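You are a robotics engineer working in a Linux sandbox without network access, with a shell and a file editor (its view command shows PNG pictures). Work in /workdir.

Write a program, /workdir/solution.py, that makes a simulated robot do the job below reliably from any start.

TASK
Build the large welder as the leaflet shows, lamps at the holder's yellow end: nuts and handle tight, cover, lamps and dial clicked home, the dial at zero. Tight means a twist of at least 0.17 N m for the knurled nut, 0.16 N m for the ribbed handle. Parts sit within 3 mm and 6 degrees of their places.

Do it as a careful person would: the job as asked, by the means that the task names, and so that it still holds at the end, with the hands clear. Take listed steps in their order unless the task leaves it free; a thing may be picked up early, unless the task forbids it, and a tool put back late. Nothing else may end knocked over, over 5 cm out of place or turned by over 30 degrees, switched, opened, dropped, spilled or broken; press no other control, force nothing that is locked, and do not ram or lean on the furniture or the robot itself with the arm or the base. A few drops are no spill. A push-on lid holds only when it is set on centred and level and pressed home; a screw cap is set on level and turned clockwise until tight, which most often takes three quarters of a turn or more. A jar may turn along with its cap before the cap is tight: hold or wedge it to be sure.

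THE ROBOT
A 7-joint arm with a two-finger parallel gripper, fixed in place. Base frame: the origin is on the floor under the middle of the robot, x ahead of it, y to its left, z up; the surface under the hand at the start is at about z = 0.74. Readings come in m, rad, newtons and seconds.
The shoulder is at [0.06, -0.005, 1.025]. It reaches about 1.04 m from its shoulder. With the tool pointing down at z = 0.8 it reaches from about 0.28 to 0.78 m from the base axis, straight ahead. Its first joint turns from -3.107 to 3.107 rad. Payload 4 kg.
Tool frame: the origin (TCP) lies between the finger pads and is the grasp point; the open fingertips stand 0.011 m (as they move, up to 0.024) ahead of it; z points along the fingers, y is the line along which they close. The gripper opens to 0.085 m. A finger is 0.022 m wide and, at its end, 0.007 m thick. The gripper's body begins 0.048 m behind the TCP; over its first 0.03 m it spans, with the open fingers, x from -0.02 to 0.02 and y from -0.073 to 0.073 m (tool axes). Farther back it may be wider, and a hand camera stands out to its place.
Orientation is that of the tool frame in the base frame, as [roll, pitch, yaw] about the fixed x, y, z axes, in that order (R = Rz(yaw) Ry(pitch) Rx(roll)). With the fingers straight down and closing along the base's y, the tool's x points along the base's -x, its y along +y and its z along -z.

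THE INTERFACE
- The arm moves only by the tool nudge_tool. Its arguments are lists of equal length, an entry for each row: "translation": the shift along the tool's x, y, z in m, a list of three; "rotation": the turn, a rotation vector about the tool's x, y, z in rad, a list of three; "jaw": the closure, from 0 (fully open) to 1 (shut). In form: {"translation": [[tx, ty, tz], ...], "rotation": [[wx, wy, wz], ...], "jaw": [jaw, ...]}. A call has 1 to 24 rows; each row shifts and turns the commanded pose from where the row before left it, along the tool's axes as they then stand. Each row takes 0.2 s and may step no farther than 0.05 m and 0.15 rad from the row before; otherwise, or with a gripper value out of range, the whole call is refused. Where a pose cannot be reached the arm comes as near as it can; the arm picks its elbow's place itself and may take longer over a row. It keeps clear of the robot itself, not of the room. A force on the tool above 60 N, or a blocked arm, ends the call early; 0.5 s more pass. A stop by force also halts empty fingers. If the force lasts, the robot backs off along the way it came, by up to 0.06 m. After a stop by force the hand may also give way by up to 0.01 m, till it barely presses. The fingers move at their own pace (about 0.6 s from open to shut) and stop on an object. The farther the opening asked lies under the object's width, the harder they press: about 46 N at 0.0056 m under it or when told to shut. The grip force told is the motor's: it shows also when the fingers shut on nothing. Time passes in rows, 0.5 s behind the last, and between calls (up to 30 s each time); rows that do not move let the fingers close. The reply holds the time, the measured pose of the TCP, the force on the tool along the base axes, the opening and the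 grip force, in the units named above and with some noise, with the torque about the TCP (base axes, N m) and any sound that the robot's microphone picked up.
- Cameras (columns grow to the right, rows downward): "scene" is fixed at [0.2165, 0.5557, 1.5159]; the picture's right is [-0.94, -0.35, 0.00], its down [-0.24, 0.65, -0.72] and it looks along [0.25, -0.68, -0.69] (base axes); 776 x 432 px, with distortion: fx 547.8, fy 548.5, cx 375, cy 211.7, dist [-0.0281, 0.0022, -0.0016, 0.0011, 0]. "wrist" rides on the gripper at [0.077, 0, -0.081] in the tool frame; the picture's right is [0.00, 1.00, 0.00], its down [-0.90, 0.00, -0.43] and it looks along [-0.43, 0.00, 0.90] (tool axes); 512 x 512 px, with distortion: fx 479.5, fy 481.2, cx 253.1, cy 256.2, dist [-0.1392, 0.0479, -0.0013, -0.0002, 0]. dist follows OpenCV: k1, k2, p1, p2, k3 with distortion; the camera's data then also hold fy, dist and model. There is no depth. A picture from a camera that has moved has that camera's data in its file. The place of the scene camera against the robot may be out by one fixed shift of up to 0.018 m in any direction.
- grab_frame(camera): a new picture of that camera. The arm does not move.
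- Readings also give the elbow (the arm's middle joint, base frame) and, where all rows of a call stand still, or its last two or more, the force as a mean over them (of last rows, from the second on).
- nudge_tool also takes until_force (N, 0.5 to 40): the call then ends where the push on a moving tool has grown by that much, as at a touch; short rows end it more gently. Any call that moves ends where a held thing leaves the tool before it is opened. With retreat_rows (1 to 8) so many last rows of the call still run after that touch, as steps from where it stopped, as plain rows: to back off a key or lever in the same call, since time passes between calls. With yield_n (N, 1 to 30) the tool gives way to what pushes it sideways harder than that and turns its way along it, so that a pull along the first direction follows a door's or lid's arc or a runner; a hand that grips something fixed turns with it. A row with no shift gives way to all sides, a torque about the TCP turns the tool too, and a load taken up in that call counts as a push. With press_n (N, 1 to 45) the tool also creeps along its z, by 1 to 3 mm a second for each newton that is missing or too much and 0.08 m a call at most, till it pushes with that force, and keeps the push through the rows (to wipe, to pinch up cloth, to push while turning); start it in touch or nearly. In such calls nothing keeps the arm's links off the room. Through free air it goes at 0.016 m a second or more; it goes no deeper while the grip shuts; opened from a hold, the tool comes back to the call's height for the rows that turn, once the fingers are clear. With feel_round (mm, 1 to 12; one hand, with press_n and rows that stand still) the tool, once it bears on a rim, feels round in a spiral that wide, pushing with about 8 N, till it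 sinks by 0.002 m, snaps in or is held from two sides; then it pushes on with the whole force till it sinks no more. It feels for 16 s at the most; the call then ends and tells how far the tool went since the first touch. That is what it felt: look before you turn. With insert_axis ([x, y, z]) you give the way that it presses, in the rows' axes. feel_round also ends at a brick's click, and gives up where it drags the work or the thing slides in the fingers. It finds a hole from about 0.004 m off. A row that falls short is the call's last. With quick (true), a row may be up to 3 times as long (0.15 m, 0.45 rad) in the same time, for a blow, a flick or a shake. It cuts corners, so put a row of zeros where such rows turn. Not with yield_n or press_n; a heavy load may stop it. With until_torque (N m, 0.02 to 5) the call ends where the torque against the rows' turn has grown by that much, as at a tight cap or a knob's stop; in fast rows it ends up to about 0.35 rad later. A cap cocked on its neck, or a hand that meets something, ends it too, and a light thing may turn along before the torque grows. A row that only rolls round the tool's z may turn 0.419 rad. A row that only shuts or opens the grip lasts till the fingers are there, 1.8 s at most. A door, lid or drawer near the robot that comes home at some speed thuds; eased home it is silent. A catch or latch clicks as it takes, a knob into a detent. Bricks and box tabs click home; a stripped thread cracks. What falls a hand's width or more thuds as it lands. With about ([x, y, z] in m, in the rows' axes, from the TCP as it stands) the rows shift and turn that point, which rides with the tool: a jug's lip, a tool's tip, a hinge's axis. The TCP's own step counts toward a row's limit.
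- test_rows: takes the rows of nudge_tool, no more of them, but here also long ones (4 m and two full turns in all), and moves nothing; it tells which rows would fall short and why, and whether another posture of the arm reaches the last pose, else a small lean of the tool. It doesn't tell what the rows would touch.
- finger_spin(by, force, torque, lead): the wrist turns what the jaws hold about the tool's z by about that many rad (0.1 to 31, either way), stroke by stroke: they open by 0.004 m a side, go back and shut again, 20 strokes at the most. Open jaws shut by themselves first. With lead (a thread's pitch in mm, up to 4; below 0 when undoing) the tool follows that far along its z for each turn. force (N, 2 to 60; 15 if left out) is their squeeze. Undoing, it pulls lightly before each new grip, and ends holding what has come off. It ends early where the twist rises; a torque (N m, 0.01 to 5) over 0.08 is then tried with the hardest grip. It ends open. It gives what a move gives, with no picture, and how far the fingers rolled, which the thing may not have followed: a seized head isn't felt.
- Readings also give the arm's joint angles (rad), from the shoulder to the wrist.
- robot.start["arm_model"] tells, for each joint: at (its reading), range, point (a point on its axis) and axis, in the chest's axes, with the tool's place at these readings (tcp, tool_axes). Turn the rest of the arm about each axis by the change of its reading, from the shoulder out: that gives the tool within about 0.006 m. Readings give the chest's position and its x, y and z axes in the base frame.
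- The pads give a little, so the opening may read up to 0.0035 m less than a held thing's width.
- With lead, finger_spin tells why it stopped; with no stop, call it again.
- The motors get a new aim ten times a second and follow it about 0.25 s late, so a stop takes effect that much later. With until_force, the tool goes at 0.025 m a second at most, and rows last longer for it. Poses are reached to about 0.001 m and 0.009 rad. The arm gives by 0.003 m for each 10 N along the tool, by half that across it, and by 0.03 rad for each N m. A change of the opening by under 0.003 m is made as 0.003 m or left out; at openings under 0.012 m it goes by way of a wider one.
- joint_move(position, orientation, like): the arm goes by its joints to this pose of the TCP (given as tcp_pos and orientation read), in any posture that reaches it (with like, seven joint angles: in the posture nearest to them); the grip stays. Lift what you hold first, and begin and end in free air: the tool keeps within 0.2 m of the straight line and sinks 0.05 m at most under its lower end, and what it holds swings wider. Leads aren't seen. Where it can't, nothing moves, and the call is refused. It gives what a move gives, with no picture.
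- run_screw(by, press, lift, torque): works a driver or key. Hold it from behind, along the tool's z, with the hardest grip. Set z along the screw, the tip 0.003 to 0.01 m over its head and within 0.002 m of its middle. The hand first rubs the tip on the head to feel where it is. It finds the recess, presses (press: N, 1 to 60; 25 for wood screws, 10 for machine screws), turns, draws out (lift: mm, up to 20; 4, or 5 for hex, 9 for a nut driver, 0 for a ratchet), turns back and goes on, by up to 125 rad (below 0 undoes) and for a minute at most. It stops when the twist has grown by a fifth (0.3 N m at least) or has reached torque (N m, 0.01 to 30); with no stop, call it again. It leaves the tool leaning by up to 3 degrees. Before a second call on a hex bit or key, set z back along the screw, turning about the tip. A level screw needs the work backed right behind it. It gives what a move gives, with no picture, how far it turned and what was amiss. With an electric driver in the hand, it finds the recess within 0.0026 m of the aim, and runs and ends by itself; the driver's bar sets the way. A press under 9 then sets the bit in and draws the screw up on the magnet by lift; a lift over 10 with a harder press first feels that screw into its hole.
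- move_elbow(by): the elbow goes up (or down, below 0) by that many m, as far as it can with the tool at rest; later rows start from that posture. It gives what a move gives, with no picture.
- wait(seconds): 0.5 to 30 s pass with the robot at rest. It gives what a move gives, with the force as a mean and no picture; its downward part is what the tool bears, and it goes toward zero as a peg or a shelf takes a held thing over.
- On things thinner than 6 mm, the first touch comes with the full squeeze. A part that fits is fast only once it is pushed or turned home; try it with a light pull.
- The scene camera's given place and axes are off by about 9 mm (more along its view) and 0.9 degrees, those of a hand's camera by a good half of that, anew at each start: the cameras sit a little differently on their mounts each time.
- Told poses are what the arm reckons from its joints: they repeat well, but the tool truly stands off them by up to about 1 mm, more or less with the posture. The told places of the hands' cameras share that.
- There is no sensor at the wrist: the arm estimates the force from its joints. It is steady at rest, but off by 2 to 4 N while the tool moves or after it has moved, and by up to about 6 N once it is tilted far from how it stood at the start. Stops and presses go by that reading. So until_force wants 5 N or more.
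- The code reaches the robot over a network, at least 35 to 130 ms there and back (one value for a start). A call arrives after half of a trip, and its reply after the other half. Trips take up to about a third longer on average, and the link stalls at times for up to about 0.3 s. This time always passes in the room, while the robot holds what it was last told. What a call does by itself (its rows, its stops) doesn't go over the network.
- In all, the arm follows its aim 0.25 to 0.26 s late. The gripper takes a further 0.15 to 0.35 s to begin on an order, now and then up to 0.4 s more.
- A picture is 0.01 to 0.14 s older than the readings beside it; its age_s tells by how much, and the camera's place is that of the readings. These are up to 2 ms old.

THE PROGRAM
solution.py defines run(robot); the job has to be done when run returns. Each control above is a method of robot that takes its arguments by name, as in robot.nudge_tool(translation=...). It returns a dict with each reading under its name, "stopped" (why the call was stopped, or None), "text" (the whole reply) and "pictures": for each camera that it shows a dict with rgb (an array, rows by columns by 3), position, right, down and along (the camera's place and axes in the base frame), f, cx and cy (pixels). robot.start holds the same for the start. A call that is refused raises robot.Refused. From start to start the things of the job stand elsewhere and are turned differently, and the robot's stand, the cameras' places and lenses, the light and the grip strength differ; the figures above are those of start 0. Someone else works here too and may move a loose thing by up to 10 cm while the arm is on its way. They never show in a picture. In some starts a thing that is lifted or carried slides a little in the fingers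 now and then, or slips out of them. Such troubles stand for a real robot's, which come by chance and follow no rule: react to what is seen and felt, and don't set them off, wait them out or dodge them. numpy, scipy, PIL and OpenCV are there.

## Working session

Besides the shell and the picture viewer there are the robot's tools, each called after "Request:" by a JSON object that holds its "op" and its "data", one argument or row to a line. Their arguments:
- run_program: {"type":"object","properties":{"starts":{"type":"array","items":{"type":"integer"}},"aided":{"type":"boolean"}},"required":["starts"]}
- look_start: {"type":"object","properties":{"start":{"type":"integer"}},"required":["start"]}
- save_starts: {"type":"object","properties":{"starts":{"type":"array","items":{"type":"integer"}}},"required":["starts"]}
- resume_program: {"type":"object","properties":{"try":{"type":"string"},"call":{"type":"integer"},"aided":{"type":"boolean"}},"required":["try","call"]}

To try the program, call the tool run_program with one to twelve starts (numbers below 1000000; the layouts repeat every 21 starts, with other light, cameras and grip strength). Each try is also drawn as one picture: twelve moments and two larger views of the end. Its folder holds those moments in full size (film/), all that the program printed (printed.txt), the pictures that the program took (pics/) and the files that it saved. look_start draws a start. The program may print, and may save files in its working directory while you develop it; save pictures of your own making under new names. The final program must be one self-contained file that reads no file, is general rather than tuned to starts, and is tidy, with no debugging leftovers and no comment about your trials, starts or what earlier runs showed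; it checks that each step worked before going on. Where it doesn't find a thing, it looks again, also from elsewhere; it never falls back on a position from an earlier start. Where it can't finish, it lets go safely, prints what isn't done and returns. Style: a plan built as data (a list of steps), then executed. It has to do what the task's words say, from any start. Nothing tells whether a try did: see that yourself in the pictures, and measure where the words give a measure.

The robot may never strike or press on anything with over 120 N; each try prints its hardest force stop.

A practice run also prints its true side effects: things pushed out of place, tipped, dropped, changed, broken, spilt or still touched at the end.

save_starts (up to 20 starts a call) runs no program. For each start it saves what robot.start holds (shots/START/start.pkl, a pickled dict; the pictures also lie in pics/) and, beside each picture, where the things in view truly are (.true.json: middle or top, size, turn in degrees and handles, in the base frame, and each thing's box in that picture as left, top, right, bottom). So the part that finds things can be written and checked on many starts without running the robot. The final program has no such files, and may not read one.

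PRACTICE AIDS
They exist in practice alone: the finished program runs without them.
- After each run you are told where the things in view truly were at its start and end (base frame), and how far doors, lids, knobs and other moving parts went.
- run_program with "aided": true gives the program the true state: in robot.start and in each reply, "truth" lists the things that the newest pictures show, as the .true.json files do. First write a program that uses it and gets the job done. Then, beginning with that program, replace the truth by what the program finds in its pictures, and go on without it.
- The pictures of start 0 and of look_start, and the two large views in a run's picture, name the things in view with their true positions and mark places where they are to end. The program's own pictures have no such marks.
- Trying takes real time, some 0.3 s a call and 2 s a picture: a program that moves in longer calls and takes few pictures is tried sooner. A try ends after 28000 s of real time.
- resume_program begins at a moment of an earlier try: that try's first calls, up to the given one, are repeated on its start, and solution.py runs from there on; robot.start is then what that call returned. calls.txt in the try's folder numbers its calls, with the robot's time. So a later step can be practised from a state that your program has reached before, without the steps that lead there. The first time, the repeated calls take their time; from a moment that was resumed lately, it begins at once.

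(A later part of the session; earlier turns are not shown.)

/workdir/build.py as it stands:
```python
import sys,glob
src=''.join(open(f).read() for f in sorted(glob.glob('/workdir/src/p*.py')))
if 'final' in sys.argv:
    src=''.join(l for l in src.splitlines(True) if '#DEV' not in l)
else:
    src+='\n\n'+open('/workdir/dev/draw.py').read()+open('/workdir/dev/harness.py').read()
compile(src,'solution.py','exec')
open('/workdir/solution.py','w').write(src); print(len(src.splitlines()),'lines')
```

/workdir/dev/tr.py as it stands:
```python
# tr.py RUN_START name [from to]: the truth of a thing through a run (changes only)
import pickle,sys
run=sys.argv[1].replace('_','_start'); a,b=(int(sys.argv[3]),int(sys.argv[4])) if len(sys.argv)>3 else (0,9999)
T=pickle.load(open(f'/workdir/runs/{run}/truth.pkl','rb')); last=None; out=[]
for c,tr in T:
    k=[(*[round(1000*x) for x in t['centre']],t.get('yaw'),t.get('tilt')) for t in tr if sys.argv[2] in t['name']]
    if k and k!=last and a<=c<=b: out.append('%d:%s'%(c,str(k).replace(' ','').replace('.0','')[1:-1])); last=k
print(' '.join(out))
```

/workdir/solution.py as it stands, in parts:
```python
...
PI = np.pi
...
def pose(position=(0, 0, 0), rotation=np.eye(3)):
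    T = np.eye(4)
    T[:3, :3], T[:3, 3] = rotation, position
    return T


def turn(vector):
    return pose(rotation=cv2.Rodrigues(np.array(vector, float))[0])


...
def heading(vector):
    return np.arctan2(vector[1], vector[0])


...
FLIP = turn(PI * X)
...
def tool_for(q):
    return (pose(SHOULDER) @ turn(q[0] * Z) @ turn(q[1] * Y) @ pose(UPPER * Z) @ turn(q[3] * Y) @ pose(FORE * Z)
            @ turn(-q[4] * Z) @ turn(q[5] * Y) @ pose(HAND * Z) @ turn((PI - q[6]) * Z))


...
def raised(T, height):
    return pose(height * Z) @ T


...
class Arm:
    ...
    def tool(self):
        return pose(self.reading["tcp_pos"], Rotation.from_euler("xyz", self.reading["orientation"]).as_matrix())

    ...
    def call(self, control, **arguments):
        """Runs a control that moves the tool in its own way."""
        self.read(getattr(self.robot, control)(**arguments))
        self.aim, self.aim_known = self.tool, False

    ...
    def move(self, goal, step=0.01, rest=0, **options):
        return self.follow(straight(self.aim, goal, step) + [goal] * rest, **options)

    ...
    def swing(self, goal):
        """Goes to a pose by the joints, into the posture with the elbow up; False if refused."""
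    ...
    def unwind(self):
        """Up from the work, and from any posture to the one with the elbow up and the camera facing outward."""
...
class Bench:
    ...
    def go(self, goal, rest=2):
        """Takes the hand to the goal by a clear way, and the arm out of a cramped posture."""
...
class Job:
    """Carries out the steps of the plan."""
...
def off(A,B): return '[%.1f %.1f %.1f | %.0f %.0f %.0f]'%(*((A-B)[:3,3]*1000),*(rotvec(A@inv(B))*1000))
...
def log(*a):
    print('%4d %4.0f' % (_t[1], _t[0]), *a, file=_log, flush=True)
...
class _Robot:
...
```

```bash
cd /workdir/dev; python3 s.py 019 38 | cut -c1-120 | head -75
```

```text
 501 == dial cpu 2 [-0.3, 0.89, 0.0, 0.65, 0.05, 1.76, 0.31]
 505 seen dial (599.9 -163.6 902.0) yaw -95.2 lean 0.0 s 0.72 [0.1 -0.1 0.0 | 0 -0 17] 
 507 last 0.80 e0.69 [-0.2 0.0 0.0 | 0 0 -3] lean 0
 510 gripped 25.5/25.6 47N [0.2 -0.1 -0.6 | 0 2 -5]
 511 hand [-0.3 -0.0 0.0 | -0 0 -13] skew [ 0.7 -0. -1. ] e 0.77
 511 TURN -0.09789818421314056
 512 turned [-0.26, 0.0, 0.0] -0.005422306312094172
 516 touch -0.7
 517 press 15 -0.5 [-0.2 3.6 14.1] 
 523 rebase plate [0.1 0.1 0.0 | 0 0 -1]
 523 rebase flange [-0.1 0.0 0.0 | -0 0 2]
 523 rebase thermostat [0.0 0.0 0.0 | -0 -0 0]
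 523 rebase cover [0.1 -0.0 0.0 | -0 0 -1]
 523 check [75.8 79.8] [0.2 -0.5 0.3 | -0 0 -11]
 523 == white lamp cpu 11 [-0.31, 0.89, -0.03, 0.64, 0.07, 1.76, 0.3]
 527 seen white lamp (689.9 -106.4 748.1) yaw -2.4 lean 90.0 s 0.61 [0.0 -0.4 0.5 | 0 -0 21] [49.9 15.4]
 527 STAGE white lamp (520.4 -9.2 747.8) yaw 60.0 lean 90.0 s 0.00 
 529 last 1.08 e0.68 [-0.3 0.0 0.0 | 0 0 9] lean 15
 532 gripped 15.2/15.6 47N [-0.0 0.4 -0.3 | -2 0 -0]
 533 hand [-0.5 0.1 0.0 | 0 0 0] skew [ 0.3 -0. -0.4] e 0.58
 536 hand [-0.0 -0.0 -0.0 e 0.59
 538 down -0.7 [0.4 -0.1 -0.7 | 4 0 -0] [1.1 3.5 1.9]
 545 seen white lamp (522.9 -9.4 747.7) yaw 59.1 lean 89.8 s 0.70 [1.9 -0.1 0.0 | 0 0 -15] [70.7 8.5]
 547 last 0.95 e0.72 [0.4 -0.5 0.0 | -0 -0 17] lean 60
 550 gripped 15.2/15.6 48N [-0.4 0.1 -0.1 | -4 -2 -1]
 551 hand [0.4 -0.1 0.0 | 0 0 -0] skew [ 0.4 -0. -0.6] e 0.69
 554 hand [-0.0 -0.0 -0.0 e 0.67
 554 base [-0.3 -0.1 0.0 | -0 -0 -0] arm [-0.2 -0.4 0.1 | 0 -3 2]
 556 hand [-0.0 -0.0 -0.0 e 0.69
 556 base [-0.2 -0.1 0.0 | 0 -0 -1] arm [0.0 -0.4 0.1 | -0 -3 1]
 558 down 0.7 [-0.3 0.2 0.7 | -1 -3 2] [0.5 2.1 4.3]
 563 touch 0.3
 564 press 15 -0.1 [-0.5 0.9 16.2] 
 565 EXTRA heard snap
 565 press 25 -1.4 [-3.9 2.9 24.9] 
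 566 press 35 -1.2 [-5.5 4.8 35.2] 
 574 rebase plate [0.3 -0.2 0.0 | 0 0 2]
 574 rebase flange [0.1 -0.1 0.0 | -0 0 -5]
 574 rebase thermostat [0.0 0.0 0.0 | 0 0 -0]
 574 rebase cover [-0.1 0.1 0.0 | 0 -0 1]
 574 check [50.4 62.9] [0.1 0.1 -0.9 | 0 -0 -0]
 574 == red lamp cpu 31 [-0.26, 0.9, 0.14, 0.64, -0.06, 1.76, 0.36]
 578 seen red lamp (725.4 -37.3 765.7) yaw 0.0 lean 0.0 s 0.65 [0.0 -0.2 0.3 | 0 0 0] [11.9 5.1]
 580 last 1.02 e0.64 [-0.1 -0.2 0.0 | 0 0 0] lean 0
 583 gripped 15.2/15.6 47N [0.6 0.1 -0.2 | -0 -3 0]
 584 hand [-0.5 -0.1 0.0 | -0 -0 -0] skew [-1.7 0. 2.5] e 0.66
 587 hand [-0.0 0.0 0.2 e 0.65
 587 base [0.1 0.2 0.0 | -0 -0 0] arm [0.5 -0.1 -0.1 | 2 -0 3]
 589 hand [-0.0 0.0 0.0 e 0.64
 589 base [0.1 0.0 0.0 | -0 -0 -1] arm [0.3 -0.2 0.2 | 2 0 1]
 591 down -0.4 [0.1 -0.1 -0.4 | -5 -3 1] [-0.2 0.1 1.8]
 596 touch 0.4
 597 press 15 -0.2 [-1.3 1.7 14.5] 
 598 EXTRA heard snap
 598 press 25 -1.5 [-0.6 4.2 24.9] 
 599 press 35 -1.5 [ 0.3 4.9 34.9] 
 606 rebase plate [-0.4 0.1 0.0 | -0 -0 -1]
 606 rebase flange [-0.0 0.0 0.0 | 0 0 3]
 606 rebase thermostat [0.0 0.0 0.0 | 0 -0 0]
 606 rebase cover [-0.0 0.1 0.0 | 0 0 1]
 606 check [61.4 64.8] [0.2 -0.0 -0.9 | 0 -0 -0]
 606 == handle cpu 44 [-0.28, 0.9, 0.09, 0.64, -0.02, 1.76, 0.34]
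 610 seen handle (758.3 -573.0 757.7) yaw -16.7 lean 90.0 s 0.87 [-1.0 -0.1 1.4 | 0 0 2] [86.3 53.9]
 610 STAGE handle (400.4 -329.2 756.8) yaw 60.0 lean 90.0 s 0.00 
 613 last 0.73 e0.62 [1.7 -0.7 0.0 | -0 -0 -3] lean 45
 616 gripped 34.0/33.8 46N [0.5 0.3 0.5 | -2 -3 2]
 617 hand [-0.0 0.2 0.0 | -0 -0 -0] skew [ 0.2 -0. -0.3] e 0.49
 621 hand [-0.0 0.0 -0.1 e 0.50
 623 down -0.5 [0.2 -0.2 -0.5 | -0 0 -2] [1. 2.9 1.5]
 629 seen handle (397.6 -329.4 756.3) yaw 59.7 lean 90.0 s 0.77 [-3.2 0.1 -0.1 | -0 0 -4] [77.3 44. ]
 629 STAGE handle (400.4 -329.2 786.5) yaw 90.0 lean 0.0 s 0.00 
 631 last 1.07 e0.72 [0.1 -0.1 0.0 | 0 0 2] lean 30
 634 gripped 33.3/33.8 46N [1.3 -0.5 0.4 | 1 -1 0]
 635 hand [0.3 -0.0 -0.0 | -0 0 -0] skew [ 0.2 -0. -0.3] e 0.73
 639 hand [-0.0 0.1 -0.0 e 0.68
```

```bash
cd /workdir; rm dev/resume.txt; python3 build.py; cp solution.py /tmp/full.py; cat >> solution.py <<'E'


def run(robot):
    job = Job(_Robot(robot)); arm, bench = job.arm, job.bench
    arm.unwind()
    for side, sign, spin, goal in ((-0.3, -1, 0.2, (0.42, -0.17, 0.95)), (0.2, 1, -0.4, (0.5, 0.3, 0.95)), (-0.6, 1, 1.0, (0.6, -0.3, 0.97))):
        q = np.array([side, 0.45, 0, 1.2, 0.3 * sign, 1.4, spin]); T = tool_for(q)
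        arm.swing(T)
        like = q + [0, 0, 0, 0, -PI * sign, -2 * q[5], -PI * np.sign(spin)]
        try:
            arm.call("joint_move", position=T[:3, 3].tolist(), like=like.tolist(), orientation=Rotation.from_matrix(T[:3, :3]).as_euler("xyz").tolist())
        except robot.Refused as e:
            log('refused', e)
        log('flipped', arm.joints, arm.tool[:3, 3] * 1000, arm.cramped)
        arm.move(raised(arm.aim, 0.97 - arm.aim[2, 3]), 0.03)
        log('low', arm.joints, arm.tool[:3, 3] * 1000, arm.cramped)
        G = pose(goal) @ turn(heading(goal) * Z) @ FLIP
        try:
            bench.go(G)
        except Trouble as e:
            log('TROUBLE', e)
        log('after', arm.joints, off(arm.tool, G))
E
```

```text
1958 lines
```

Request:
{"op": "run_program", "data": {
  "starts": [31],
  "aided": true
}}

```text
start 31: the program ran to its end; ended at 112 s after 20 calls; force stops 0; side effects: none; picture: runs/020_start31/film.png
truly, at the start (base frame, m): large heating plate middle [0.581, 0.064, 0.805], turned -91.0 degrees; cartridge heater middle [0.636, -0.089, 0.772], turned -35.0 degrees; cartridge heater middle [0.578, 0.248, 0.772], turned 63.0 degrees; temperature probe middle [0.449, 0.163, 0.764], turned 100.0 degrees; ceramic spacer middle [0.674, 0.218, 0.752], turned 150.0 degrees; short spacer middle [0.627, 0.072, 0.747], turned 3.0 degrees; ceramic spacer middle [0.735, 0.224, 0.752], turned -90.0 degrees; short spacer middle [0.793, 0.144, 0.747], turned -25.0 degrees; heat shield middle [0.468, 0.055, 0.747], turned -42.0 degrees; mounting flange middle [0.391, -0.294, 0.747], turned 56.0 degrees; long-spindle thermostat middle [0.425, -0.166, 0.759], turned -63.0 degrees; finned cooler middle [0.866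, -0.475, 0.748], turned 54.0 degrees; knurled nut middle [0.487, -0.54, 0.746], turned 161.0 degrees; knurled nut middle [0.519, -0.319, 0.746], turned 78.0 degrees; large welder cover middle [0.63, -0.283, 0.76], turned -125.0 degrees; red panel lamp middle [0.648, 0.003, 0.748], turned -98.0 degrees
truly, at the end (base frame, m): large heating plate middle [0.581, 0.064, 0.805], turned -91.0 degrees; cartridge heater middle [0.636, -0.089, 0.772], turned -35.0 degrees; cartridge heater middle [0.578, 0.248, 0.772], turned 63.0 degrees; temperature probe middle [0.449, 0.163, 0.764], turned 100.0 degrees; ceramic spacer middle [0.674, 0.218, 0.752], turned 150.0 degrees; short spacer middle [0.627, 0.072, 0.747], turned 3.0 degrees; ceramic spacer middle [0.735, 0.224, 0.752], turned -90.0 degrees; short spacer middle [0.793, 0.144, 0.747], turned -25.0 degrees; heat shield middle [0.468, 0.055, 0.747], turned -42.0 degrees; mounting flange middle [0.391, -0.294, 0.747], turned 56.0 degrees; long-spindle thermostat middle [0.425, -0.166, 0.759], turned -63.0 degrees; finned cooler middle [0.866, -0.475, 0.748], turned 54.0 degrees; knurled nut middle [0.487, -0.54, 0.746], turned 161.0 degrees; knurled nut middle [0.519, -0.319, 0.746], turned 78.0 degrees; large welder cover middle [0.63, -0.283, 0.76], turned -125.0 degrees; red panel lamp middle [0.648, 0.003, 0.748], turned -98.0 degrees
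```

```bash
cd /workdir; cat runs/020_start31/log.txt | cut -c1-220; cat runs/020_start31/joints.txt | head -40
```

```text
   1    1   UNWIND [-0.5  0.5  0.4  1.1 -0.2  1.6 -2.3]
   4   23 flipped [-0.3  0.5  0.1  1.2  2.8 -1.4 -2.9] [ 589.3  -69.1 1084.6] True
   5   24 low [-0.1  0.5  0.4  1.5  2.6 -1.1 -2.7] [588.6 -70.2 969.1] True
   6   25   UNWIND [-0.1  0.5  0.4  1.2  2.7 -1.5 -2.8]
   8   41 after [-0.4  0.3  0.1  1.8 -0.   1.   0.1] [-0.1 -0.1 -0.2 | 2 1 -2]
  10   57 flipped [ 0.2  0.5 -0.1  1.2 -2.8 -1.4  2.7] [ 593.1   15.8 1084.5] True
  11   58 low [ 0.   0.5 -0.3  1.5 -2.7 -1.1  2.5] [593.6  16.2 969.6] True
  12   60   UNWIND [ 0.   0.5 -0.3  1.1 -2.7 -1.5  2.7]
  14   73 after [ 0.5  0.6 -0.2  1.3  0.1  1.2 -0.1] [0.0 0.0 0.1 | 1 -4 -4]
  16   96 flipped [-0.6  0.5  0.   1.2 -2.8 -1.4 -2.1] [ 443.2 -371.6 1084.7] True
  17   97 low [-0.6  0.5  0.   1.5 -2.8 -1.1 -2.2] [ 443.1 -371.3  969.3] True
  18   98   UNWIND [-0.6  0.4  0.   1.2 -2.9 -1.4 -2.1]
  20  112 after [-0.5  0.8 -0.   0.9  0.   1.5  0. ] [0.1 -0.1 -0.1 | 2 -3 3]
1 nudge_tool [-0.54, 0.49, 0.36, 1.06, -0.16, 1.62, -2.29]
2 joint_move [-0.74, 0.1, 0.0, 1.6, 0.0, 1.44, 0.0]
3 joint_move [-0.3, 0.45, -0.0, 1.2, -0.3, 1.4, 0.2]
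4 joint_move [-0.27, 0.45, 0.06, 1.2, 2.81, -1.41, -2.92]
5 nudge_tool [-0.08, 0.53, 0.36, 1.48, 2.61, -1.15, -2.67]
6 nudge_tool [-0.05, 0.45, 0.43, 1.17, 2.65, -1.5, -2.82]
7 joint_move [-0.17, 0.1, -0.04, 1.6, 0.0, 1.44, -0.0]
8 nudge_tool [-0.36, 0.31, 0.11, 1.81, -0.04, 1.02, 0.1]
9 joint_move [0.22, 0.45, 0.04, 1.19, 0.28, 1.4, -0.38]
10 joint_move [0.16, 0.45, -0.06, 1.2, -2.81, -1.41, 2.72]
11 nudge_tool [0.04, 0.54, -0.25, 1.46, -2.66, -1.12, 2.52]
12 nudge_tool [0.04, 0.46, -0.28, 1.15, -2.72, -1.48, 2.67]
13 joint_move [-0.03, 0.1, -0.07, 1.6, 0.01, 1.44, -0.0]
14 nudge_tool [0.49, 0.61, -0.19, 1.33, 0.12, 1.21, -0.15]
15 joint_move [-0.59, 0.45, 0.02, 1.2, 0.28, 1.4, 1.02]
16 joint_move [-0.59, 0.45, 0.01, 1.2, -2.85, -1.4, -2.13]
17 nudge_tool [-0.58, 0.52, 0.02, 1.46, -2.82, -1.08, -2.24]
18 nudge_tool [-0.59, 0.45, 0.01, 1.16, -2.85, -1.44, -2.12]
19 joint_move [-0.72, 0.1, 0.06, 1.6, -0.0, 1.44, 0.01]
20 nudge_tool [-0.53, 0.81, -0.05, 0.87, 0.03, 1.46, 0.03]
```

```bash
cd /workdir/dev; cp /tmp/full.py ../solution.py; python3 s.py 018 22 "second short" 1 | cut -c1-130 | head -20; python3 tr.py 018_22 "short spacer" 0 345; python3 s.py 018 28 "flange" 1 | cut -c1-130 | head -14;  python3 s.py 018 26 "first short" 1 | cut -c1-130 | head -14; python3 tr.py 018_26 "short spacer" 235 262 | cut -c1-600
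```

```text
 253 == second short spacer cpu 79 [-0.53, 0.83, -0.28, 0.97, 0.25, 1.52, 0.28]
 257 seen short spacer (713.1 263.7 746.8) yaw 0.0 lean 0.0 s 0.21 [-0.0 0.2 -0.1 | 0 0 0] 
 261 seen short spacer (713.2 263.0 747.2) yaw 0.0 lean 0.0 s 0.29 [0.0 -0.6 0.3 | 0 0 0] 
 261 TROUBLE the short spacer isn't to be found
 298 TROUBLE no short spacer is to be seen
 341 seen red lamp (643.2 -192.4 761.4) yaw -60.8 lean 90.0 s 0.64 [0.0 0.0 0.0 | -0 0 11] [51.3 2.2]
 341 seen short spacer (640.4 -198.2 746.4) yaw 0.0 lean 0.0 s 0.70 [0.4 0.2 -0.5 | 0 0 0] 
 345 seen white lamp (675.0 -136.3 765.1) yaw 0.0 lean 0.0 s 0.62 [0.1 0.0 0.4 | 0 0 0] [13. 5.8]
 345 seen red lamp (643.1 -192.3 761.3) yaw -60.5 lean 90.0 s 0.62 [-0.1 -0.0 -0.0 | -0 0 5] [50.1 2.8]
 345 STAGE red lamp (509.8 99.7 747.8) yaw 0.0 lean 90.0 s 0.00 
 347 last 1.04 e0.69 [-0.1 -0.0 0.0 | -0 -0 -6] lean 0
 350 gripped 15.6/15.6 44N [0.5 -0.0 0.3 | 1 2 -1]
 351 hand [-0.2 0.3 0.0 e 0.70
 354 hand [-0.2 0.0 0.1 e 0.67
 356 down -0.7 [1.0 -0.3 -0.7 | 2 -2 -2] [-0.1 0.7 3.6]
 363 seen short spacer (640.2 -198.2 746.3) yaw 0.0 lean 0.0 s 0.83 [-0.3 0.0 -0.6 | 0 0 0] 
 365 last 0.98 e0.77 [0.3 -0.1 0.0 | 0 0 0] lean 0
 368 gripped 17.6/17.4 44N [-0.3 -0.4 0.7 | -2 -2 -1]
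 369 hand [-0.0 -0.0 0.0 e 0.69
 372 hand [-0.6 0.0 0.8 e 0.72
1:(787,138,747,163,0),(640,-198,747,-46,0) 238:(787,138,747,162,0),(640,-198,747,-46,0) 240:(787,138,777,162,0),(640,-198,747,-46,0) 241:(549,-184,898,133,0),(640,-198,747,-46,0) 243:(549,-184,890,133,0),(640,-198,747,-46,0) 245:(549,-184,887,133,0),(640,-198,747,-46,0) 246:(550,-184,851,133,0),(640,-198,747,-46,0)
 269 == flange cpu 61 [-0.45, 0.81, -0.1, 0.98, 0.13, 1.5, 0.35]
 273 seen mounting flange (368.1 -433.0 747.0) yaw 94.6 lean 0.0 s 0.85 [-0.1 0.1 -0.3 | 0 0 1] [85.2 66.2]
 275 last 0.91 e0.68 [-0.1 0.1 0.0 | 0 0 1] lean 0
 278 gripped 58.1/58.0 44N [-0.1 -0.2 0.0 | -0 2 2]
 279 hand [0.2 0.0 0.0 e 0.58
 281 STOP stopped in row 4: the held thing left the tool; the commanded pose is [-165.8 -164.9 -15.6 | 3 2 -2698] [ 1.1 -1. 1.5]
 281 TROUBLE the hand was stopped on its way
 287 seen mounting flange (364.9 -431.5 747.1) yaw 0.4 lean 0.0 s 0.08 [-3.1 1.2 -0.2 | 0 0 6] [8.6 7.2]
 287 SOUGHT mounting flange (368.3 -433.6 746.8) yaw 93.6 lean 0.0 s 0.84
 291 seen mounting flange (368.1 -433.8 747.4) yaw 93.6 lean 0.0 s 0.85 [-0.1 -0.2 0.1 | 0 0 0] [84.5 65.5]
 295 seen mounting flange (368.2 -433.6 747.2) yaw 93.6 lean 0.0 s 0.85 [0.1 0.2 -0.1 | 0 0 -0] [85.4 66.6]
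 297 last 0.91 e0.68 [-0.0 0.0 0.0 | 0 0 -0] lean 0
 300 gripped 58.1/58.0 43N [0.4 -0.2 -0.5 | -0 0 -2]
 301 hand [0.0 -0.0 0.0 e 0.57
 256 == first short spacer cpu 85 [-0.22, 0.77, 0.23, 1.11, -0.11, 1.42, 0.42]
 260 seen short spacer (680.5 -220.4 746.0) yaw 0.0 lean 0.0 s 0.77 [-0.5 0.4 -0.9 | 0 0 0] 
 262 last 1.02 e0.73 [0.4 -0.2 0.0 | 0 0 0] lean 0
 265 gripped 17.2/17.4 40N [0.1 0.3 -0.4 | -2 0 -3]
 266 hand [0.1 -0.1 0.0 e 0.62
 269 hand [-0.7 0.0 0.6 e 0.63
 269 base [-0.2 0.1 0.0 | -0 0 3] arm [0.2 0.2 -0.1 | -3 1 -3]
 271 hand [-0.4 0.0 0.5 e 0.66
 271 base [-0.2 -0.0 0.0 | -0 0 2] arm [-0.0 0.0 -0.2 | -3 0 -2]
 274 down 30.7 [0.7 0.1 30.7 | -1 2 -1] [-0.9 -2.4 0.4]
 276 STOP stopped in row 2: it sank and bears again, or is held from two sides; [0.4 0.1 -31.3 | -2 6 -3] [-1.2 -0.8 1.3]
 276 FELT [0.7 0.1 -1.0 | -2 6 -3] [-1.2 -0.8 1.3] stopped in row 2: it sank and bears again, or is h
 283 rebase plate [-0.4 -0.2 0.0 | -0 -0 -1]
 283 check [79.6 74.1] [0.2 0.8 -0.3 | 0 -0 0]
235:(797,30,747,140,0),(681,-221,747,-55,0)
```

```bash
cd /workdir; ls; ls dev; wc -l src/*.py; ls runs | tail -30; ls dev/resume.txt dev/survey_only 2>&1
```

```text
build.py
dev
pics
runs
shots
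solution.py
src
src_015
src_018
start0
view
D004.npy
D006.npy
allsurvey.sh
at.py
ba.py
calib0.py
cmp.py
data.py
dims.py
draw.py
e1.py
e2.py
e3.py
e4.py
e5.py
e6.py
e9.py
ed.py
f1.txt
f2.txt
found0.pkl
found1.pkl
found10.pkl
found11.pkl
found12.pkl
found13.pkl
found14.pkl
found15.pkl
found16.pkl
found17.pkl
found18.pkl
found19.pkl
found2.pkl
found3.pkl
found4.pkl
found5.pkl
found6.pkl
found7.pkl
found8.pkl
found9.pkl
harness.py
lib0.py
lib1.py
m1.py
m2.py
m3.py
meas.py
mkstate.py
mounts.pkl
mounts2.pkl
o1.txt
o2.txt
off.py
old_study.txt
rel.py
s.py
s1.txt
s2.txt
sim.py
stat_016_1.pkl
stat_016_14.pkl
state.pkl
t1.py
t10.py
t11.py
t12.py
t2.py
t20.py
t21.py
t22.py
t23.py
t24.py
t25.py
t26.py
t27.py
t28.py
t3.py
t30.py
t31.py
t32.py
t33.py
t34.py
t35.py
t36.py
t37.py
t38.py
t39.py
t4.py
t40.py
t41.py
t42.py
t43.py
t44.py
t45.py
t46.py
t47.py
t48.py
t49.py
t5.py
t50.py
t51.py
t52.py
t6.py
t7.py
t8.py
t9.py
tones.pkl
tr.py
v.py
  353 src/p1_geo.py
  436 src/p2_see.py
  363 src/p3_arm.py
  249 src/p4_bench.py
  479 src/p5_job.py
 1880 total
015_start4
015_start8
016_start1
016_start10
016_start12
016_start13
016_start14
016_start15
016_start16
016_start17
016_start2
016_start5
016_start6
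016_start9
017_start18
017_start19
018_start21
018_start22
018_start23
018_start26
018_start28
018_start30
018_start31
018_start33
018_start36
018_start37
018_start38
018_start39
019_start38
020_start31
ls: cannot access 'dev/resume.txt': No such file or directory
ls: cannot access 'dev/survey_only': No such file or directory
```

```bash
cd /workdir; cat src/p5_job.py
```

```text
# ---------------------------------------------------------------- the job

@dataclass
class Step:
    """A part goes to its seat, given in mm in the frame of a thing fitted before it (but centred
    on axis, if that names one), and is guided over the last stroke mm. One that is then clicked
    home, or screwed to a twist in N m, first stands about proud mm above its seat."""
    name: str
    kind: Kind
    base: str
    seat: tuple
    stroke: float
    proud: float = 0.0
    click: bool = False
    twist: float = 0.0
    axis: str = ""


PLAN = [
    Step("plate", PLATE, "holder", (0, 0, 8), 28),
    Step("probe", PROBE, "plate", (0, 0, 38), 32),
    Step("first heater", HEATER, "plate", (-27, 0, 22), 48),
    Step("second heater", HEATER, "plate", (27, 0, 22), 48),
    Step("first ceramic spacer", CERAMIC, "plate", (-STUD, 0, 70), 60),
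    Step("second ceramic spacer", CERAMIC, "plate", (STUD, 0, 70), 60),
    Step("heat shield", SHIELD, "plate", (0, 0, 81), 36),
    Step("first short spacer", SPACER, "plate", (-STUD, 0, 96), 34),
    Step("second short spacer", SPACER, "plate", (STUD, 0, 96), 34),
    Step("flange", FLANGE, "plate", (0, 0, 110), 20),
    Step("first nut", NUT, "plate", (-STUD, 0, 118), 12, proud=6, twist=0.17),
    Step("second nut", NUT, "plate", (STUD, 0, 118), 12, proud=6, twist=0.17),
    Step("thermostat", THERMOSTAT, "flange", (-26.9, 0, 8), 4),
    Step("cooler", COOLER, "flange", (17, 0, 8), 4),
    Step("cover", COVER, "flange", (0, 0, 8), 38, proud=1.5, click=True),
    Step("dial", DIAL, "cover", (-26.9, 0, 28), 11, proud=1.5, click=True, axis="thermostat"),
    Step("white lamp", WHITE_LAMP, "cover", (-59, -14, 18.9), 9.1, proud=1.5, click=True),
    Step("red lamp", RED_LAMP, "cover", (-59, 14, 18.9), 9.1, proud=1.5, click=True),
    Step("handle", HANDLE, "cover", (24, 0, 28), 12, proud=6, twist=0.16),
]
BASES = {name for step in PLAN for name in (step.base, step.axis)}
LATE_AND_SMALL = NUT, THERMOSTAT, COOLER, DIAL, WHITE_LAMP, RED_LAMP
TWIST_MARGIN = 1.45


class Hand:
    """Takes things, carries them and puts them down."""

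    def __init__(self, arm, bench):
        self.arm, self.bench, self.cleared = arm, bench, []
        self.grip, self.skew = None, np.eye(4)

    def plan(self, part, source, goals, stroke=0.03, most_lean=60):
        """A way to carry the part from source to one of the goals; None if there is none or something lies on it."""
        others, lifted = self.bench.others(part), Thing(part.kind, raised(source, 0.008))
        if any(other.loose and gap(lifted, other, 0.001) < -0.003 for other in others):
            return None
        return plan_carry(Thing(part.kind, source), goals, others, self.arm.aim, stroke, most_lean)

    def grasp(self, part, tool, grip):
        """Checks once more that the part is there, and grips it."""
        arm, bench = self.arm, self.bench
        arm.opening = grip.opening
        bench.go(backed(tool, 0.045))
        view, others = bench.snap(), bench.around(part)
        seen = rate(fit(part, [view], None, others), [view], others)
        log("  last %.2f e%.2f" % (seen.score / part.score, edge_score(seen, [view], others)), off(seen.pose, part.pose), "lean %.0f" % lean_of(tool))  #DEV
        there = seen.score > 0.6 * part.score or edge_score(seen, [view], others) > 0.5
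        if not there or apart(seen.pose, part.pose)[0] > 0.004:
            raise Trouble(f"the {part.kind.name} has moved")
        tool = between(part.pose, seen.pose, 0.6) @ inv(part.pose) @ tool
        arm.move(backed(tool, 0.025), 0.01)
        if not any(arm.move(tool, 0.004, rest=1, until_force=9) for _ in range(2)):
            arm.move(backed(tool, 0.045))
            raise Trouble(f"something is in the way of the {part.kind.name}")
        self.grip = grip
        arm.set_jaws(0)
        log("  gripped %.1f/%.1f %.0fN" % (arm.width * 1000, grip.width * 1000, arm.reading["gripper_force"]), off(arm.tool, tool))  #DEV
        if grip.rough and arm.width > 0.006:
            grip.width = arm.width
        if not -0.004 < arm.width - grip.width < 0.003:
            self.let_go()
            raise Trouble(f"the {part.kind.name} isn't gripped as planned")
        bench.things.remove(part)
        bench.load = Thing(part.kind, pose((inv(arm.tool) @ tool)[:3, 3] * (1, 0, 1)) @ inv(grip.tool))
        self.learn_load(bench.snap())

    def lift(self):
        above = raised(self.arm.aim, 0.03)
        if not self.arm.move(above, 0.006):
            self.expect_load()
            if not self.arm.move(above, 0.006):
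                raise Trouble(f"the {self.bench.load.kind.name} doesn't come up")

    def in_hand(self, view):
        """The held part as it should look, and the fingers that hide some of it."""
        load = self.bench.load
        return Thing(load.kind, view.tool @ self.skew @ load.pose), [Thing(jaws(round(view.width, 3), BULK), view.tool)]

    def learn_load(self, view):
        """Measures the part just gripped. One picture tells its distance poorly, so by how
        much it seems nearer or farther than it is, is kept apart as skew."""
        load, tool, self.skew = self.bench.load, view.tool, np.eye(4)
        held, fingers = self.in_hand(view)
        ways = np.zeros((3, 6))
        ways[0, :3], ways[1, :3] = 0.0003 * tool[:3, 0], 0.0001 * tool[:3, 1]
        ways[2, 3:] = 0.1 * held.pose[:3, 2] * (load.kind is DIAL)
        placed = fit(held, [view], ways, fingers)
        seen = fit(placed, [view], 0.015 * np.r_[placed.centre - view.eye, 0, 0, 0][None], fingers)
        load.pose, load.score = inv(tool) @ placed.pose, edge_score(seen, [view], fingers)
        self.skew = inv(tool) @ seen.pose @ inv(load.pose)
        log("  hand", off(load.pose, inv(tool) @ held.pose), "skew", self.skew[:3, 3] * 1000, "e %.2f" % load.score)  #DEV

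    def study_load(self, view):
        """Measures how far the part has slid between the fingers; that is mostly up or down."""
        load, tool = self.bench.load, view.tool
        held, fingers = self.in_hand(view)
        ways = np.zeros((4, 6))
        ways[0, :3], ways[1, :3], ways[2, :3], ways[3, 3:] = tool[:3, 0], tool[:3, 1], Z, tool[:3, 1]
        seen = fit(held, [view], ways[:3] * [[0.00008], [0.0001], [0.0008]], fingers)
        score = edge_score(seen, [view], fingers)
        log("  hand", off(inv(tool) @ seen.pose, inv(tool) @ held.pose).split("|")[0], "e %.2f" % score)  #DEV
        if not self.grip.rough and (score < 0.85 * load.score or norm(seen.centre - held.centre) > 0.0012):
            guesses = [Thing(load.kind, twisted(held.pose, np.array([x, 0, z, pitch]) @ ways, tool[:3, 3]))
                       for x, z, pitch in grid((0, -0.003, 0.003), (0, -0.004), (0, -0.12, 0.12))]
            options = [fit(guess, [view], ways * [[0.001], [0.0001], [0.003], [0.08]], fingers) for guess in guesses]
            best = max(options, key=lambda option: edge_score(option, [view], fingers) - 8 * norm(option.centre - held.centre))
            log("  SLID?", off(inv(tool) @ best.pose, inv(tool) @ held.pose), "e %.2f was %.2f" % (edge_score(best, [view], fingers), load.score))  #DEV
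            if edge_score(best, [view], fingers) > score + 0.04:
                seen, score = best, edge_score(best, [view], fingers)
        load.pose, load.score = inv(tool @ self.skew) @ seen.pose, score

    def aim_for(self, goal):
        """The tool's pose that brings the held part to the goal."""
        load = self.bench.load
        if load.kind.same == 0:
            goal = goal @ turn(heading((inv(goal) @ self.arm.aim @ load.pose)[:, 0]) * Z)
        return goal @ inv(load.pose)

    def lower(self, target, beyond):
        """Goes down to beyond the target or till something bears; gives the height left."""
        arm, short = self.arm, np.inf
        for _ in range(3):
            before = short
            through = arm.move(raised(target, -beyond), 0.002, rest=1, until_force=8)
            self.expect_load()
            short = arm.tool[2, 3] - target[2, 3]
            if through or short < 0.0015 or short > before - 0.001:
                break
        log("  down %.1f" % (short * 1000), off(arm.tool, target), arm.force)  #DEV
        return short

    def holds(self):
        return self.arm.width > self.grip.width - 0.005 and "left the tool" not in self.arm.stopped

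    def expect_load(self):
        if not self.holds():
            raise Trouble(f"the {self.bench.load.kind.name} slipped out of the fingers")

    def let_go(self):
        """Opens the fingers and draws them back; a held part stays where it is."""
        arm, bench = self.arm, self.bench
        if bench.load:
            bench.unload(arm.tool @ bench.load.pose, SURE_SCORE)
        arm.set_jaws(self.grip.opening)
        arm.move(backed(arm.aim, 0.045), 0.008, rest=1)
        arm.come_to_rest()
        return bench.latest

    def set_down(self, goal):
        bench = self.bench
        bench.go(raised(goal, 0.02) @ inv(bench.load.pose))
        self.study_load(bench.snap())
        target = self.aim_for(goal)
        self.arm.move(raised(target, 0.007), 0.005)
        self.lower(target, 0.0015)
        bench.ground(self.let_go())

    def stage(self, part, will_do):
        """Moves a part to a free place, in a pose that will do or in one that leads there."""
        kind, spot = part.kind, pose(self.bench.free_spot(part))
        rests = [T @ rest for rest in resting(kind, part.fallen) if rest[2, 2] > -0.5 for T in spun(spot, 12)]
        for _ in range(3):
            suits = [bool(will_do(rest)) for rest in rests]
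            goals = [T for rest in itertools.compress(rests, suits) for T in spun(rest, 1 if kind.same else 2)]
            rests = [rest for rest, good in zip(rests, suits) if not good]
            if not goals:
                break
            plan = self.plan(part, part.pose, goals)
            if plan:
                self.shift(part, *plan)
                return True
            will_do = partial(self.plan, part, goals=goals)
        return False

    def stage_roughly(self, part):
        """Moves a part to a free place as it lies, closing on it from whatever side has room."""
        body = lump(part)
        goals = spun(pose(self.bench.free_spot(part) + TABLE * Z), 12)
        plan = body.kind.hold[2] < 75 and plan_carry(body, goals, self.bench.others(part), self.arm.aim)
        if plan:
            tool, grip, goal = plan
            rough = Grip(inv(part.pose) @ tool, grip.width, grip.opening, True)
            self.shift(part, tool, rough, goal @ grip.tool @ inv(rough.tool))
        return bool(plan)

    def shift(self, part, tool, grip, goal):
        log("  STAGE", desc(Thing(part.kind, goal)), "ROUGH" * grip.rough)  #DEV
        self.grasp(part, tool, grip)
        self.lift()
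        self.set_down(goal)

    def free_up(self, part, will_do):
        """Does something about a part that can't be fitted from where it is."""
        bench = self.bench
        if self.stage(part, will_do):
            return
        for other in sorted(beside(part, bench.things, 0.04), key=lambda other: gap(part, other, 0.05)):
            movable = other.loose and other not in self.cleared
            if movable and bench.locate(other, heading(other.centre - SHOULDER)) and self.stage(other, np.any):
                self.cleared.append(bench.latest)
                return
        if not self.stage_roughly(part):
            raise Trouble(f"the {part.kind.name} can't be gripped where it is")

    def put_aside(self):
        """Sets the held part down at a free place, turning it as little as may be."""
        load = self.bench.load
        held = Thing(load.kind, self.arm.aim @ load.pose)
        spot = pose(self.bench.free_spot(held))
        rests = [T @ S for rest in resting(load.kind, True) for S in spun(rest, 1 if load.kind.same else 24) for T in spun(spot, 12)]
        for rest in sorted(rests, key=lambda rest: apart(rest, held.pose)[1] + 2 * Thing(load.kind, rest).fallen):
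            tool = rest @ inv(load.pose)
            if joints_for(tool) is not None and headroom(hand_at(tool, self.grip.width)) > 0:
                return self.set_down(rest)
        raise Trouble(f"the {load.kind.name} can't be set down")

    def recover(self, seat):
        """Gets back to an empty hand, clear of the work, and looks for a part that has slipped out of it."""
        arm, bench = self.arm, self.bench
        lost = bench.load and not self.holds() and Thing(bench.load.kind, arm.tool @ bench.load.pose)
        if lost:
            below = pose(lost.centre * (1, 1, 0)) @ resting(lost.kind)[0]
            bench.unload(seat if norm((lost.pose - seat)[:2, 3]) < 0.006 else below, 0)
            arm.opening = self.grip.opening
        arm.move(within_reach(raised(arm.aim, np.clip(TABLE + 0.32 - arm.aim[2, 3], 0, 0.06))), 0.008, rest=2)
        arm.come_to_rest()
        if lost:
            arm.call("wait", seconds=2)
            bench.locate(bench.latest, heading(lost.centre - SHOULDER))
        elif bench.load:
            self.put_aside()


class Job:
    """Carries out the steps of the plan."""

    def __init__(self, robot):
        self.arm = Arm(robot)
        self.bench = Bench(self.arm)
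        self.hand = Hand(self.arm, self.bench)
        self.fitted = {}

    def prepare(self):
        self.arm.unwind()
        self.bench.survey()
        self.fitted["holder"] = self.bench.holder
        self.persist(self.make_room, self.bench.holder.pose)

    def make_room(self):
        """Moves a part away from the holder's side, where the growing work would bar the hand
        from it; True when there is none left to move."""
        bench, self.arm.opening = self.bench, 0.07
        for part in bench.others():
            if part.kind in LATE_AND_SMALL and gap(part, bench.holder, 0.05) < 0.033:
                if bench.locate(part, heading(part.centre - SHOULDER)) and self.hand.stage(part, np.any):
                    return False
        return True

    def seat(self, step):
        seat = self.fitted[step.base].pose @ pose(np.array(step.seat) * MM)
        if step.axis:
            seat[:2, 3] = self.fitted[step.axis].pose[:2, 3]
        return seat

    def askew(self, step, at):
        """By what angle a part at this pose is turned from the right way round."""
        return wrap(heading((inv(self.seat(step)) @ at)[:, 0]) * step.kind.same) / max(1, step.kind.same)

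    def sits(self, step, part, height, angle=0.09):
        """Whether the part is on its seat, no more than height above it and no more than angle askew."""
        error = inv(self.seat(step)) @ part.pose
        return (norm(error[:2, 3]) < 0.0028 and abs(error[2, 3]) < height and error[2, 2] > 0.99
                and abs(self.askew(step, part.pose)) < angle)

    def plan(self, step, part, source):
        """A way to fit the part straight from source, or None. One that has fallen is stood up first."""
        if Thing(part.kind, source).fallen:
            return None
        goals = spun(raised(self.seat(step), step.proud * MM * bool(step.twist)), step.kind.same or 24)
        return self.hand.plan(part, source, goals, step.stroke * MM + 0.01, 0 if step.twist else 60)

    def insert(self, step, goal):
        """Lines the held part up over its seat and lowers it in."""
        arm, bench, hand = self.arm, self.bench, self.hand
        base, stroke = self.fitted[step.base], step.stroke * MM
        seat = inv(base.pose) @ raised(goal, (self.seat(step) - goal)[2, 3])
        enough = (step.proud + min(3, (step.stroke - step.proud) / 2)) * MM
        for _ in range(3):
            bench.go(raised(base.pose @ seat, stroke + 0.015) @ inv(bench.load.pose))
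            for height in (0.007, 0.003):
                view, others = bench.snap(), bench.around(base)
                hand.study_load(view)
                fits = [fit(base, [view], share * slide(base), others, blurs)
                        for share, blurs in ((0.01, (1.5, 1, 0.8)), (0.05, (5, 4, 3, 2, 1.5, 1, 0.8)))]
                seen = fits[int(edge_score(fits[1], [view], others) > edge_score(fits[0], [view], others) + 0.03)]
                log("  base", off(seen.pose @ seat, base.pose @ seat), "wide" * (seen is fits[1]), "arm", off(view.tool, arm.aim))  #DEV
                target = hand.aim_for(seen.pose @ seat)
                arm.move(raised(target, stroke + height), 0.004, rest=2)
                arm.come_to_rest()
            short = hand.lower(target, 0.002)
            if short > min(enough, stroke - 0.0035):
                bench.snap()  #DEV
                arm.push(10, feel_round=2)
                short = arm.tool[2, 3] - target[2, 3]
                log("  FELT", off(arm.tool, target), arm.force, arm.stopped[:50])  #DEV
            bench.snap()  #DEV
            hand.expect_load()
            if short < enough or arm.clicked:
                return
            arm.move(raised(arm.aim, stroke + 0.01 - short), 0.004, rest=2)
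            arm.come_to_rest()
        raise Trouble(f"the {step.name} doesn't go in")

    def screw(self, step):
        """Spins the held part down its thread; True once it bears the twist."""
        arm = self.arm
        for _ in range(6):
            arm.call("finger_spin", by=20, lead=0.15, torque=TWIST_MARGIN * step.twist, force=20)
            log("  spin", arm.reading["fingers rolled"], arm.stopped, arm.tool[2, 3], arm.reading["wrist_torque"])  #DEV
            if "torque asked" in arm.stopped:
                log("   ", arm.reading["text"][:400].replace("\n", " | "))  #DEV
                return True
        return False

    def set_pointer(self, step, part):
        """Grips the dial where it sits and turns it to zero."""
        arm, plan = self.arm, self.plan(step, part, part.pose)
        if plan is None:
            return part
        self.hand.grasp(part, *plan[:2])
        held = arm.aim @ self.bench.load.pose
        log("  TURN", self.askew(step, held))  #DEV
        arm.move(twisted(arm.aim, np.r_[0, 0, 0, -self.askew(step, held) * Z], held[:3, 3]), 0.003, rest=2, until_torque=0.4)
        log("  turned", arm.stopped, arm.reading["wrist_torque"], self.askew(step, arm.tool @ self.bench.load.pose))  #DEV
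        return self.hand.let_go()

    def click(self, step, part):
        """Presses the part with the closed fingertips, harder and harder; True once it has clicked."""
        arm, bench = self.arm, self.bench
        seat = self.seat(step)
        top = place(seat, (0, 0, 0.028 if part.kind is COVER else part.shape.corners[-1, 2]))
        tool = pose(top) @ turn(heading(seat[:3, 1]) * Z) @ FLIP @ pose(-tip_ahead(0) * Z)
        arm.opening = 0
        bench.go(raised(tool, 0.014))
        arm.move(raised(tool, -0.001), 0.002, until_force=7)
        log("  touch %.1f" % ((arm.tool - tool)[2, 3] * 1000))  #DEV
        for force in (15, 25, 35, 45):
            done = arm.clicked
            arm.push(force, rows=5)
            log("  press %d %.1f" % (force, (arm.tool - tool)[2, 3] * 1000), arm.force, arm.stopped)  #DEV
            if done:
                break
        if not arm.clicked:
            arm.move(raised(arm.aim, -0.003), 0.001)
        arm.move(raised(tool, 0.03), 0.008, rest=2)
        arm.come_to_rest()
        return arm.clicked

    def inspect(self, step, part):
        """Measures the work anew, from the bottom up, and the part on it; True if that is in its place."""
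        bench, done = self.bench, [step for step in PLAN if step.name in self.fitted]
        self.arm.opening, part.pose = 0.07, self.seat(step)
        middle = bench.holder.centre * (1, 1, 0) + part.centre * Z
        views = bench.look(middle, heading(bench.holder.pose[:3, 1]), 0.19 + 0.5 * part.shape.corners[-1, 2])
        seats = [inv(self.fitted[earlier.base].pose) @ self.fitted[earlier.name].pose for earlier in done]
        for earlier, seat in zip(done, seats):
            thing = self.fitted[earlier.name]
            thing.pose = self.fitted[earlier.base].pose @ seat
            if earlier.name in BASES:
                seen = fit(thing, views, 0.05 * slide(thing), bench.around(thing), blurs=(4, 3, 2, 1.5, 1, 0.8, 0.8))
                log("  rebase", earlier.name, off(seen.pose, thing.pose))  #DEV
                thing.pose = seen.pose
        part.pose, others = self.seat(step), bench.around(part)
        seen = settle(part, views, others, rise=0.004)
        log("  check", np.array([100 * seen.score, 100 * edge_score(seen, views, others)]), rel(seen.pose, self.seat(step)))  #DEV
        in_place = edge_score(seen, views, others) > 0.45 and self.sits(step, seen, 0.0027)
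        part.pose = fit(part, views, None, others).pose if in_place else seen.pose
        return in_place

    def attempt(self, step):
        """One go at a step; False where it only got the part into a better place."""
        arm, bench, hand = self.arm, self.bench, self.hand
        if abs(arm.joints[2]) > 0.6:
            bench.go(within_reach(raised(arm.aim, max(0, 1.08 - arm.aim[2, 3]))))
            arm.swing(arm.aim)
        arm.opening = 0.07
        part = bench.choose(step.kind)
        plan = self.plan(step, part, part.pose)
        if not bench.locate(part, heading(plan[0][:3, 0] if plan else part.centre - SHOULDER)):
            raise Trouble(f"the {part.kind.name} isn't to be found")
        seated, firm = arm.clicked or self.sits(step, part, step.proud * MM + 0.002), True
        if step.twist or not seated:
            plan = self.plan(step, part, part.pose)
            if plan is None:
                hand.free_up(part, partial(self.plan, step, part))
                return False
            hand.grasp(part, *plan[:2])
            if not seated:
                hand.lift()
                self.insert(step, plan[2])
            firm = not step.twist or self.screw(step)
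            part = hand.let_go()
        elif part.kind is DIAL and abs(self.askew(step, part.pose)) > 0.04:
            part = self.set_pointer(step, part)
        if step.click:
            firm = self.click(step, part)
        if not self.inspect(step, part):
            raise Trouble(f"the {step.name} isn't in its place")
        if not firm:
            raise Trouble(f"the {step.name} isn't fast")
        part.loose, self.fitted[step.name] = False, part
        return True

    def carry_out(self, step):
        self.arm.clicked, self.hand.cleared = False, []
        self.persist(partial(self.attempt, step), self.seat(step))

    def persist(self, attempt, seat):
        """Repeats an attempt till it tells that it is done, getting over troubles on the way."""
        troubles = []
        for _ in range(12):
            try:
                if troubles:
                    self.hand.recover(seat)
                if attempt():
                    return
            except Trouble as trouble:
                log("  TROUBLE", trouble)  #DEV
                troubles.append(str(trouble))
                if troubles.count(troubles[-1]) > 3:
                    break
        raise Trouble(troubles[-1] if troubles else "no way to grip the part was found")

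    def withdraw(self):
        """Sets down what is still in the hand and takes the hand up, clear of the work."""
        if self.bench.load and self.hand.holds():
            self.hand.put_aside()
        self.bench.load = None
        self.bench.go(tool_for([heading(self.arm.aim[:3, 3] - SHOULDER), 0.1, 0, 1.5, 0, PI - 1.6, 0]))


def run(robot):
    job, left = Job(robot), list(PLAN)
    left = _todo or left  #DEV
    try:
        job.prepare()
        while left:
            mark(job, left)  #DEV
            job.carry_out(left[0])
            left.pop(0)
        mark(job, left)  #DEV
    except (Trouble, robot.Refused) as trouble:
        print(f"Stopped: {trouble}. Not done: {', '.join(step.name for step in left)}.")
    try:
        job.withdraw()
    except (Trouble, robot.Refused) as trouble:
        print(f"The hand stays where it is: {trouble}.")
```

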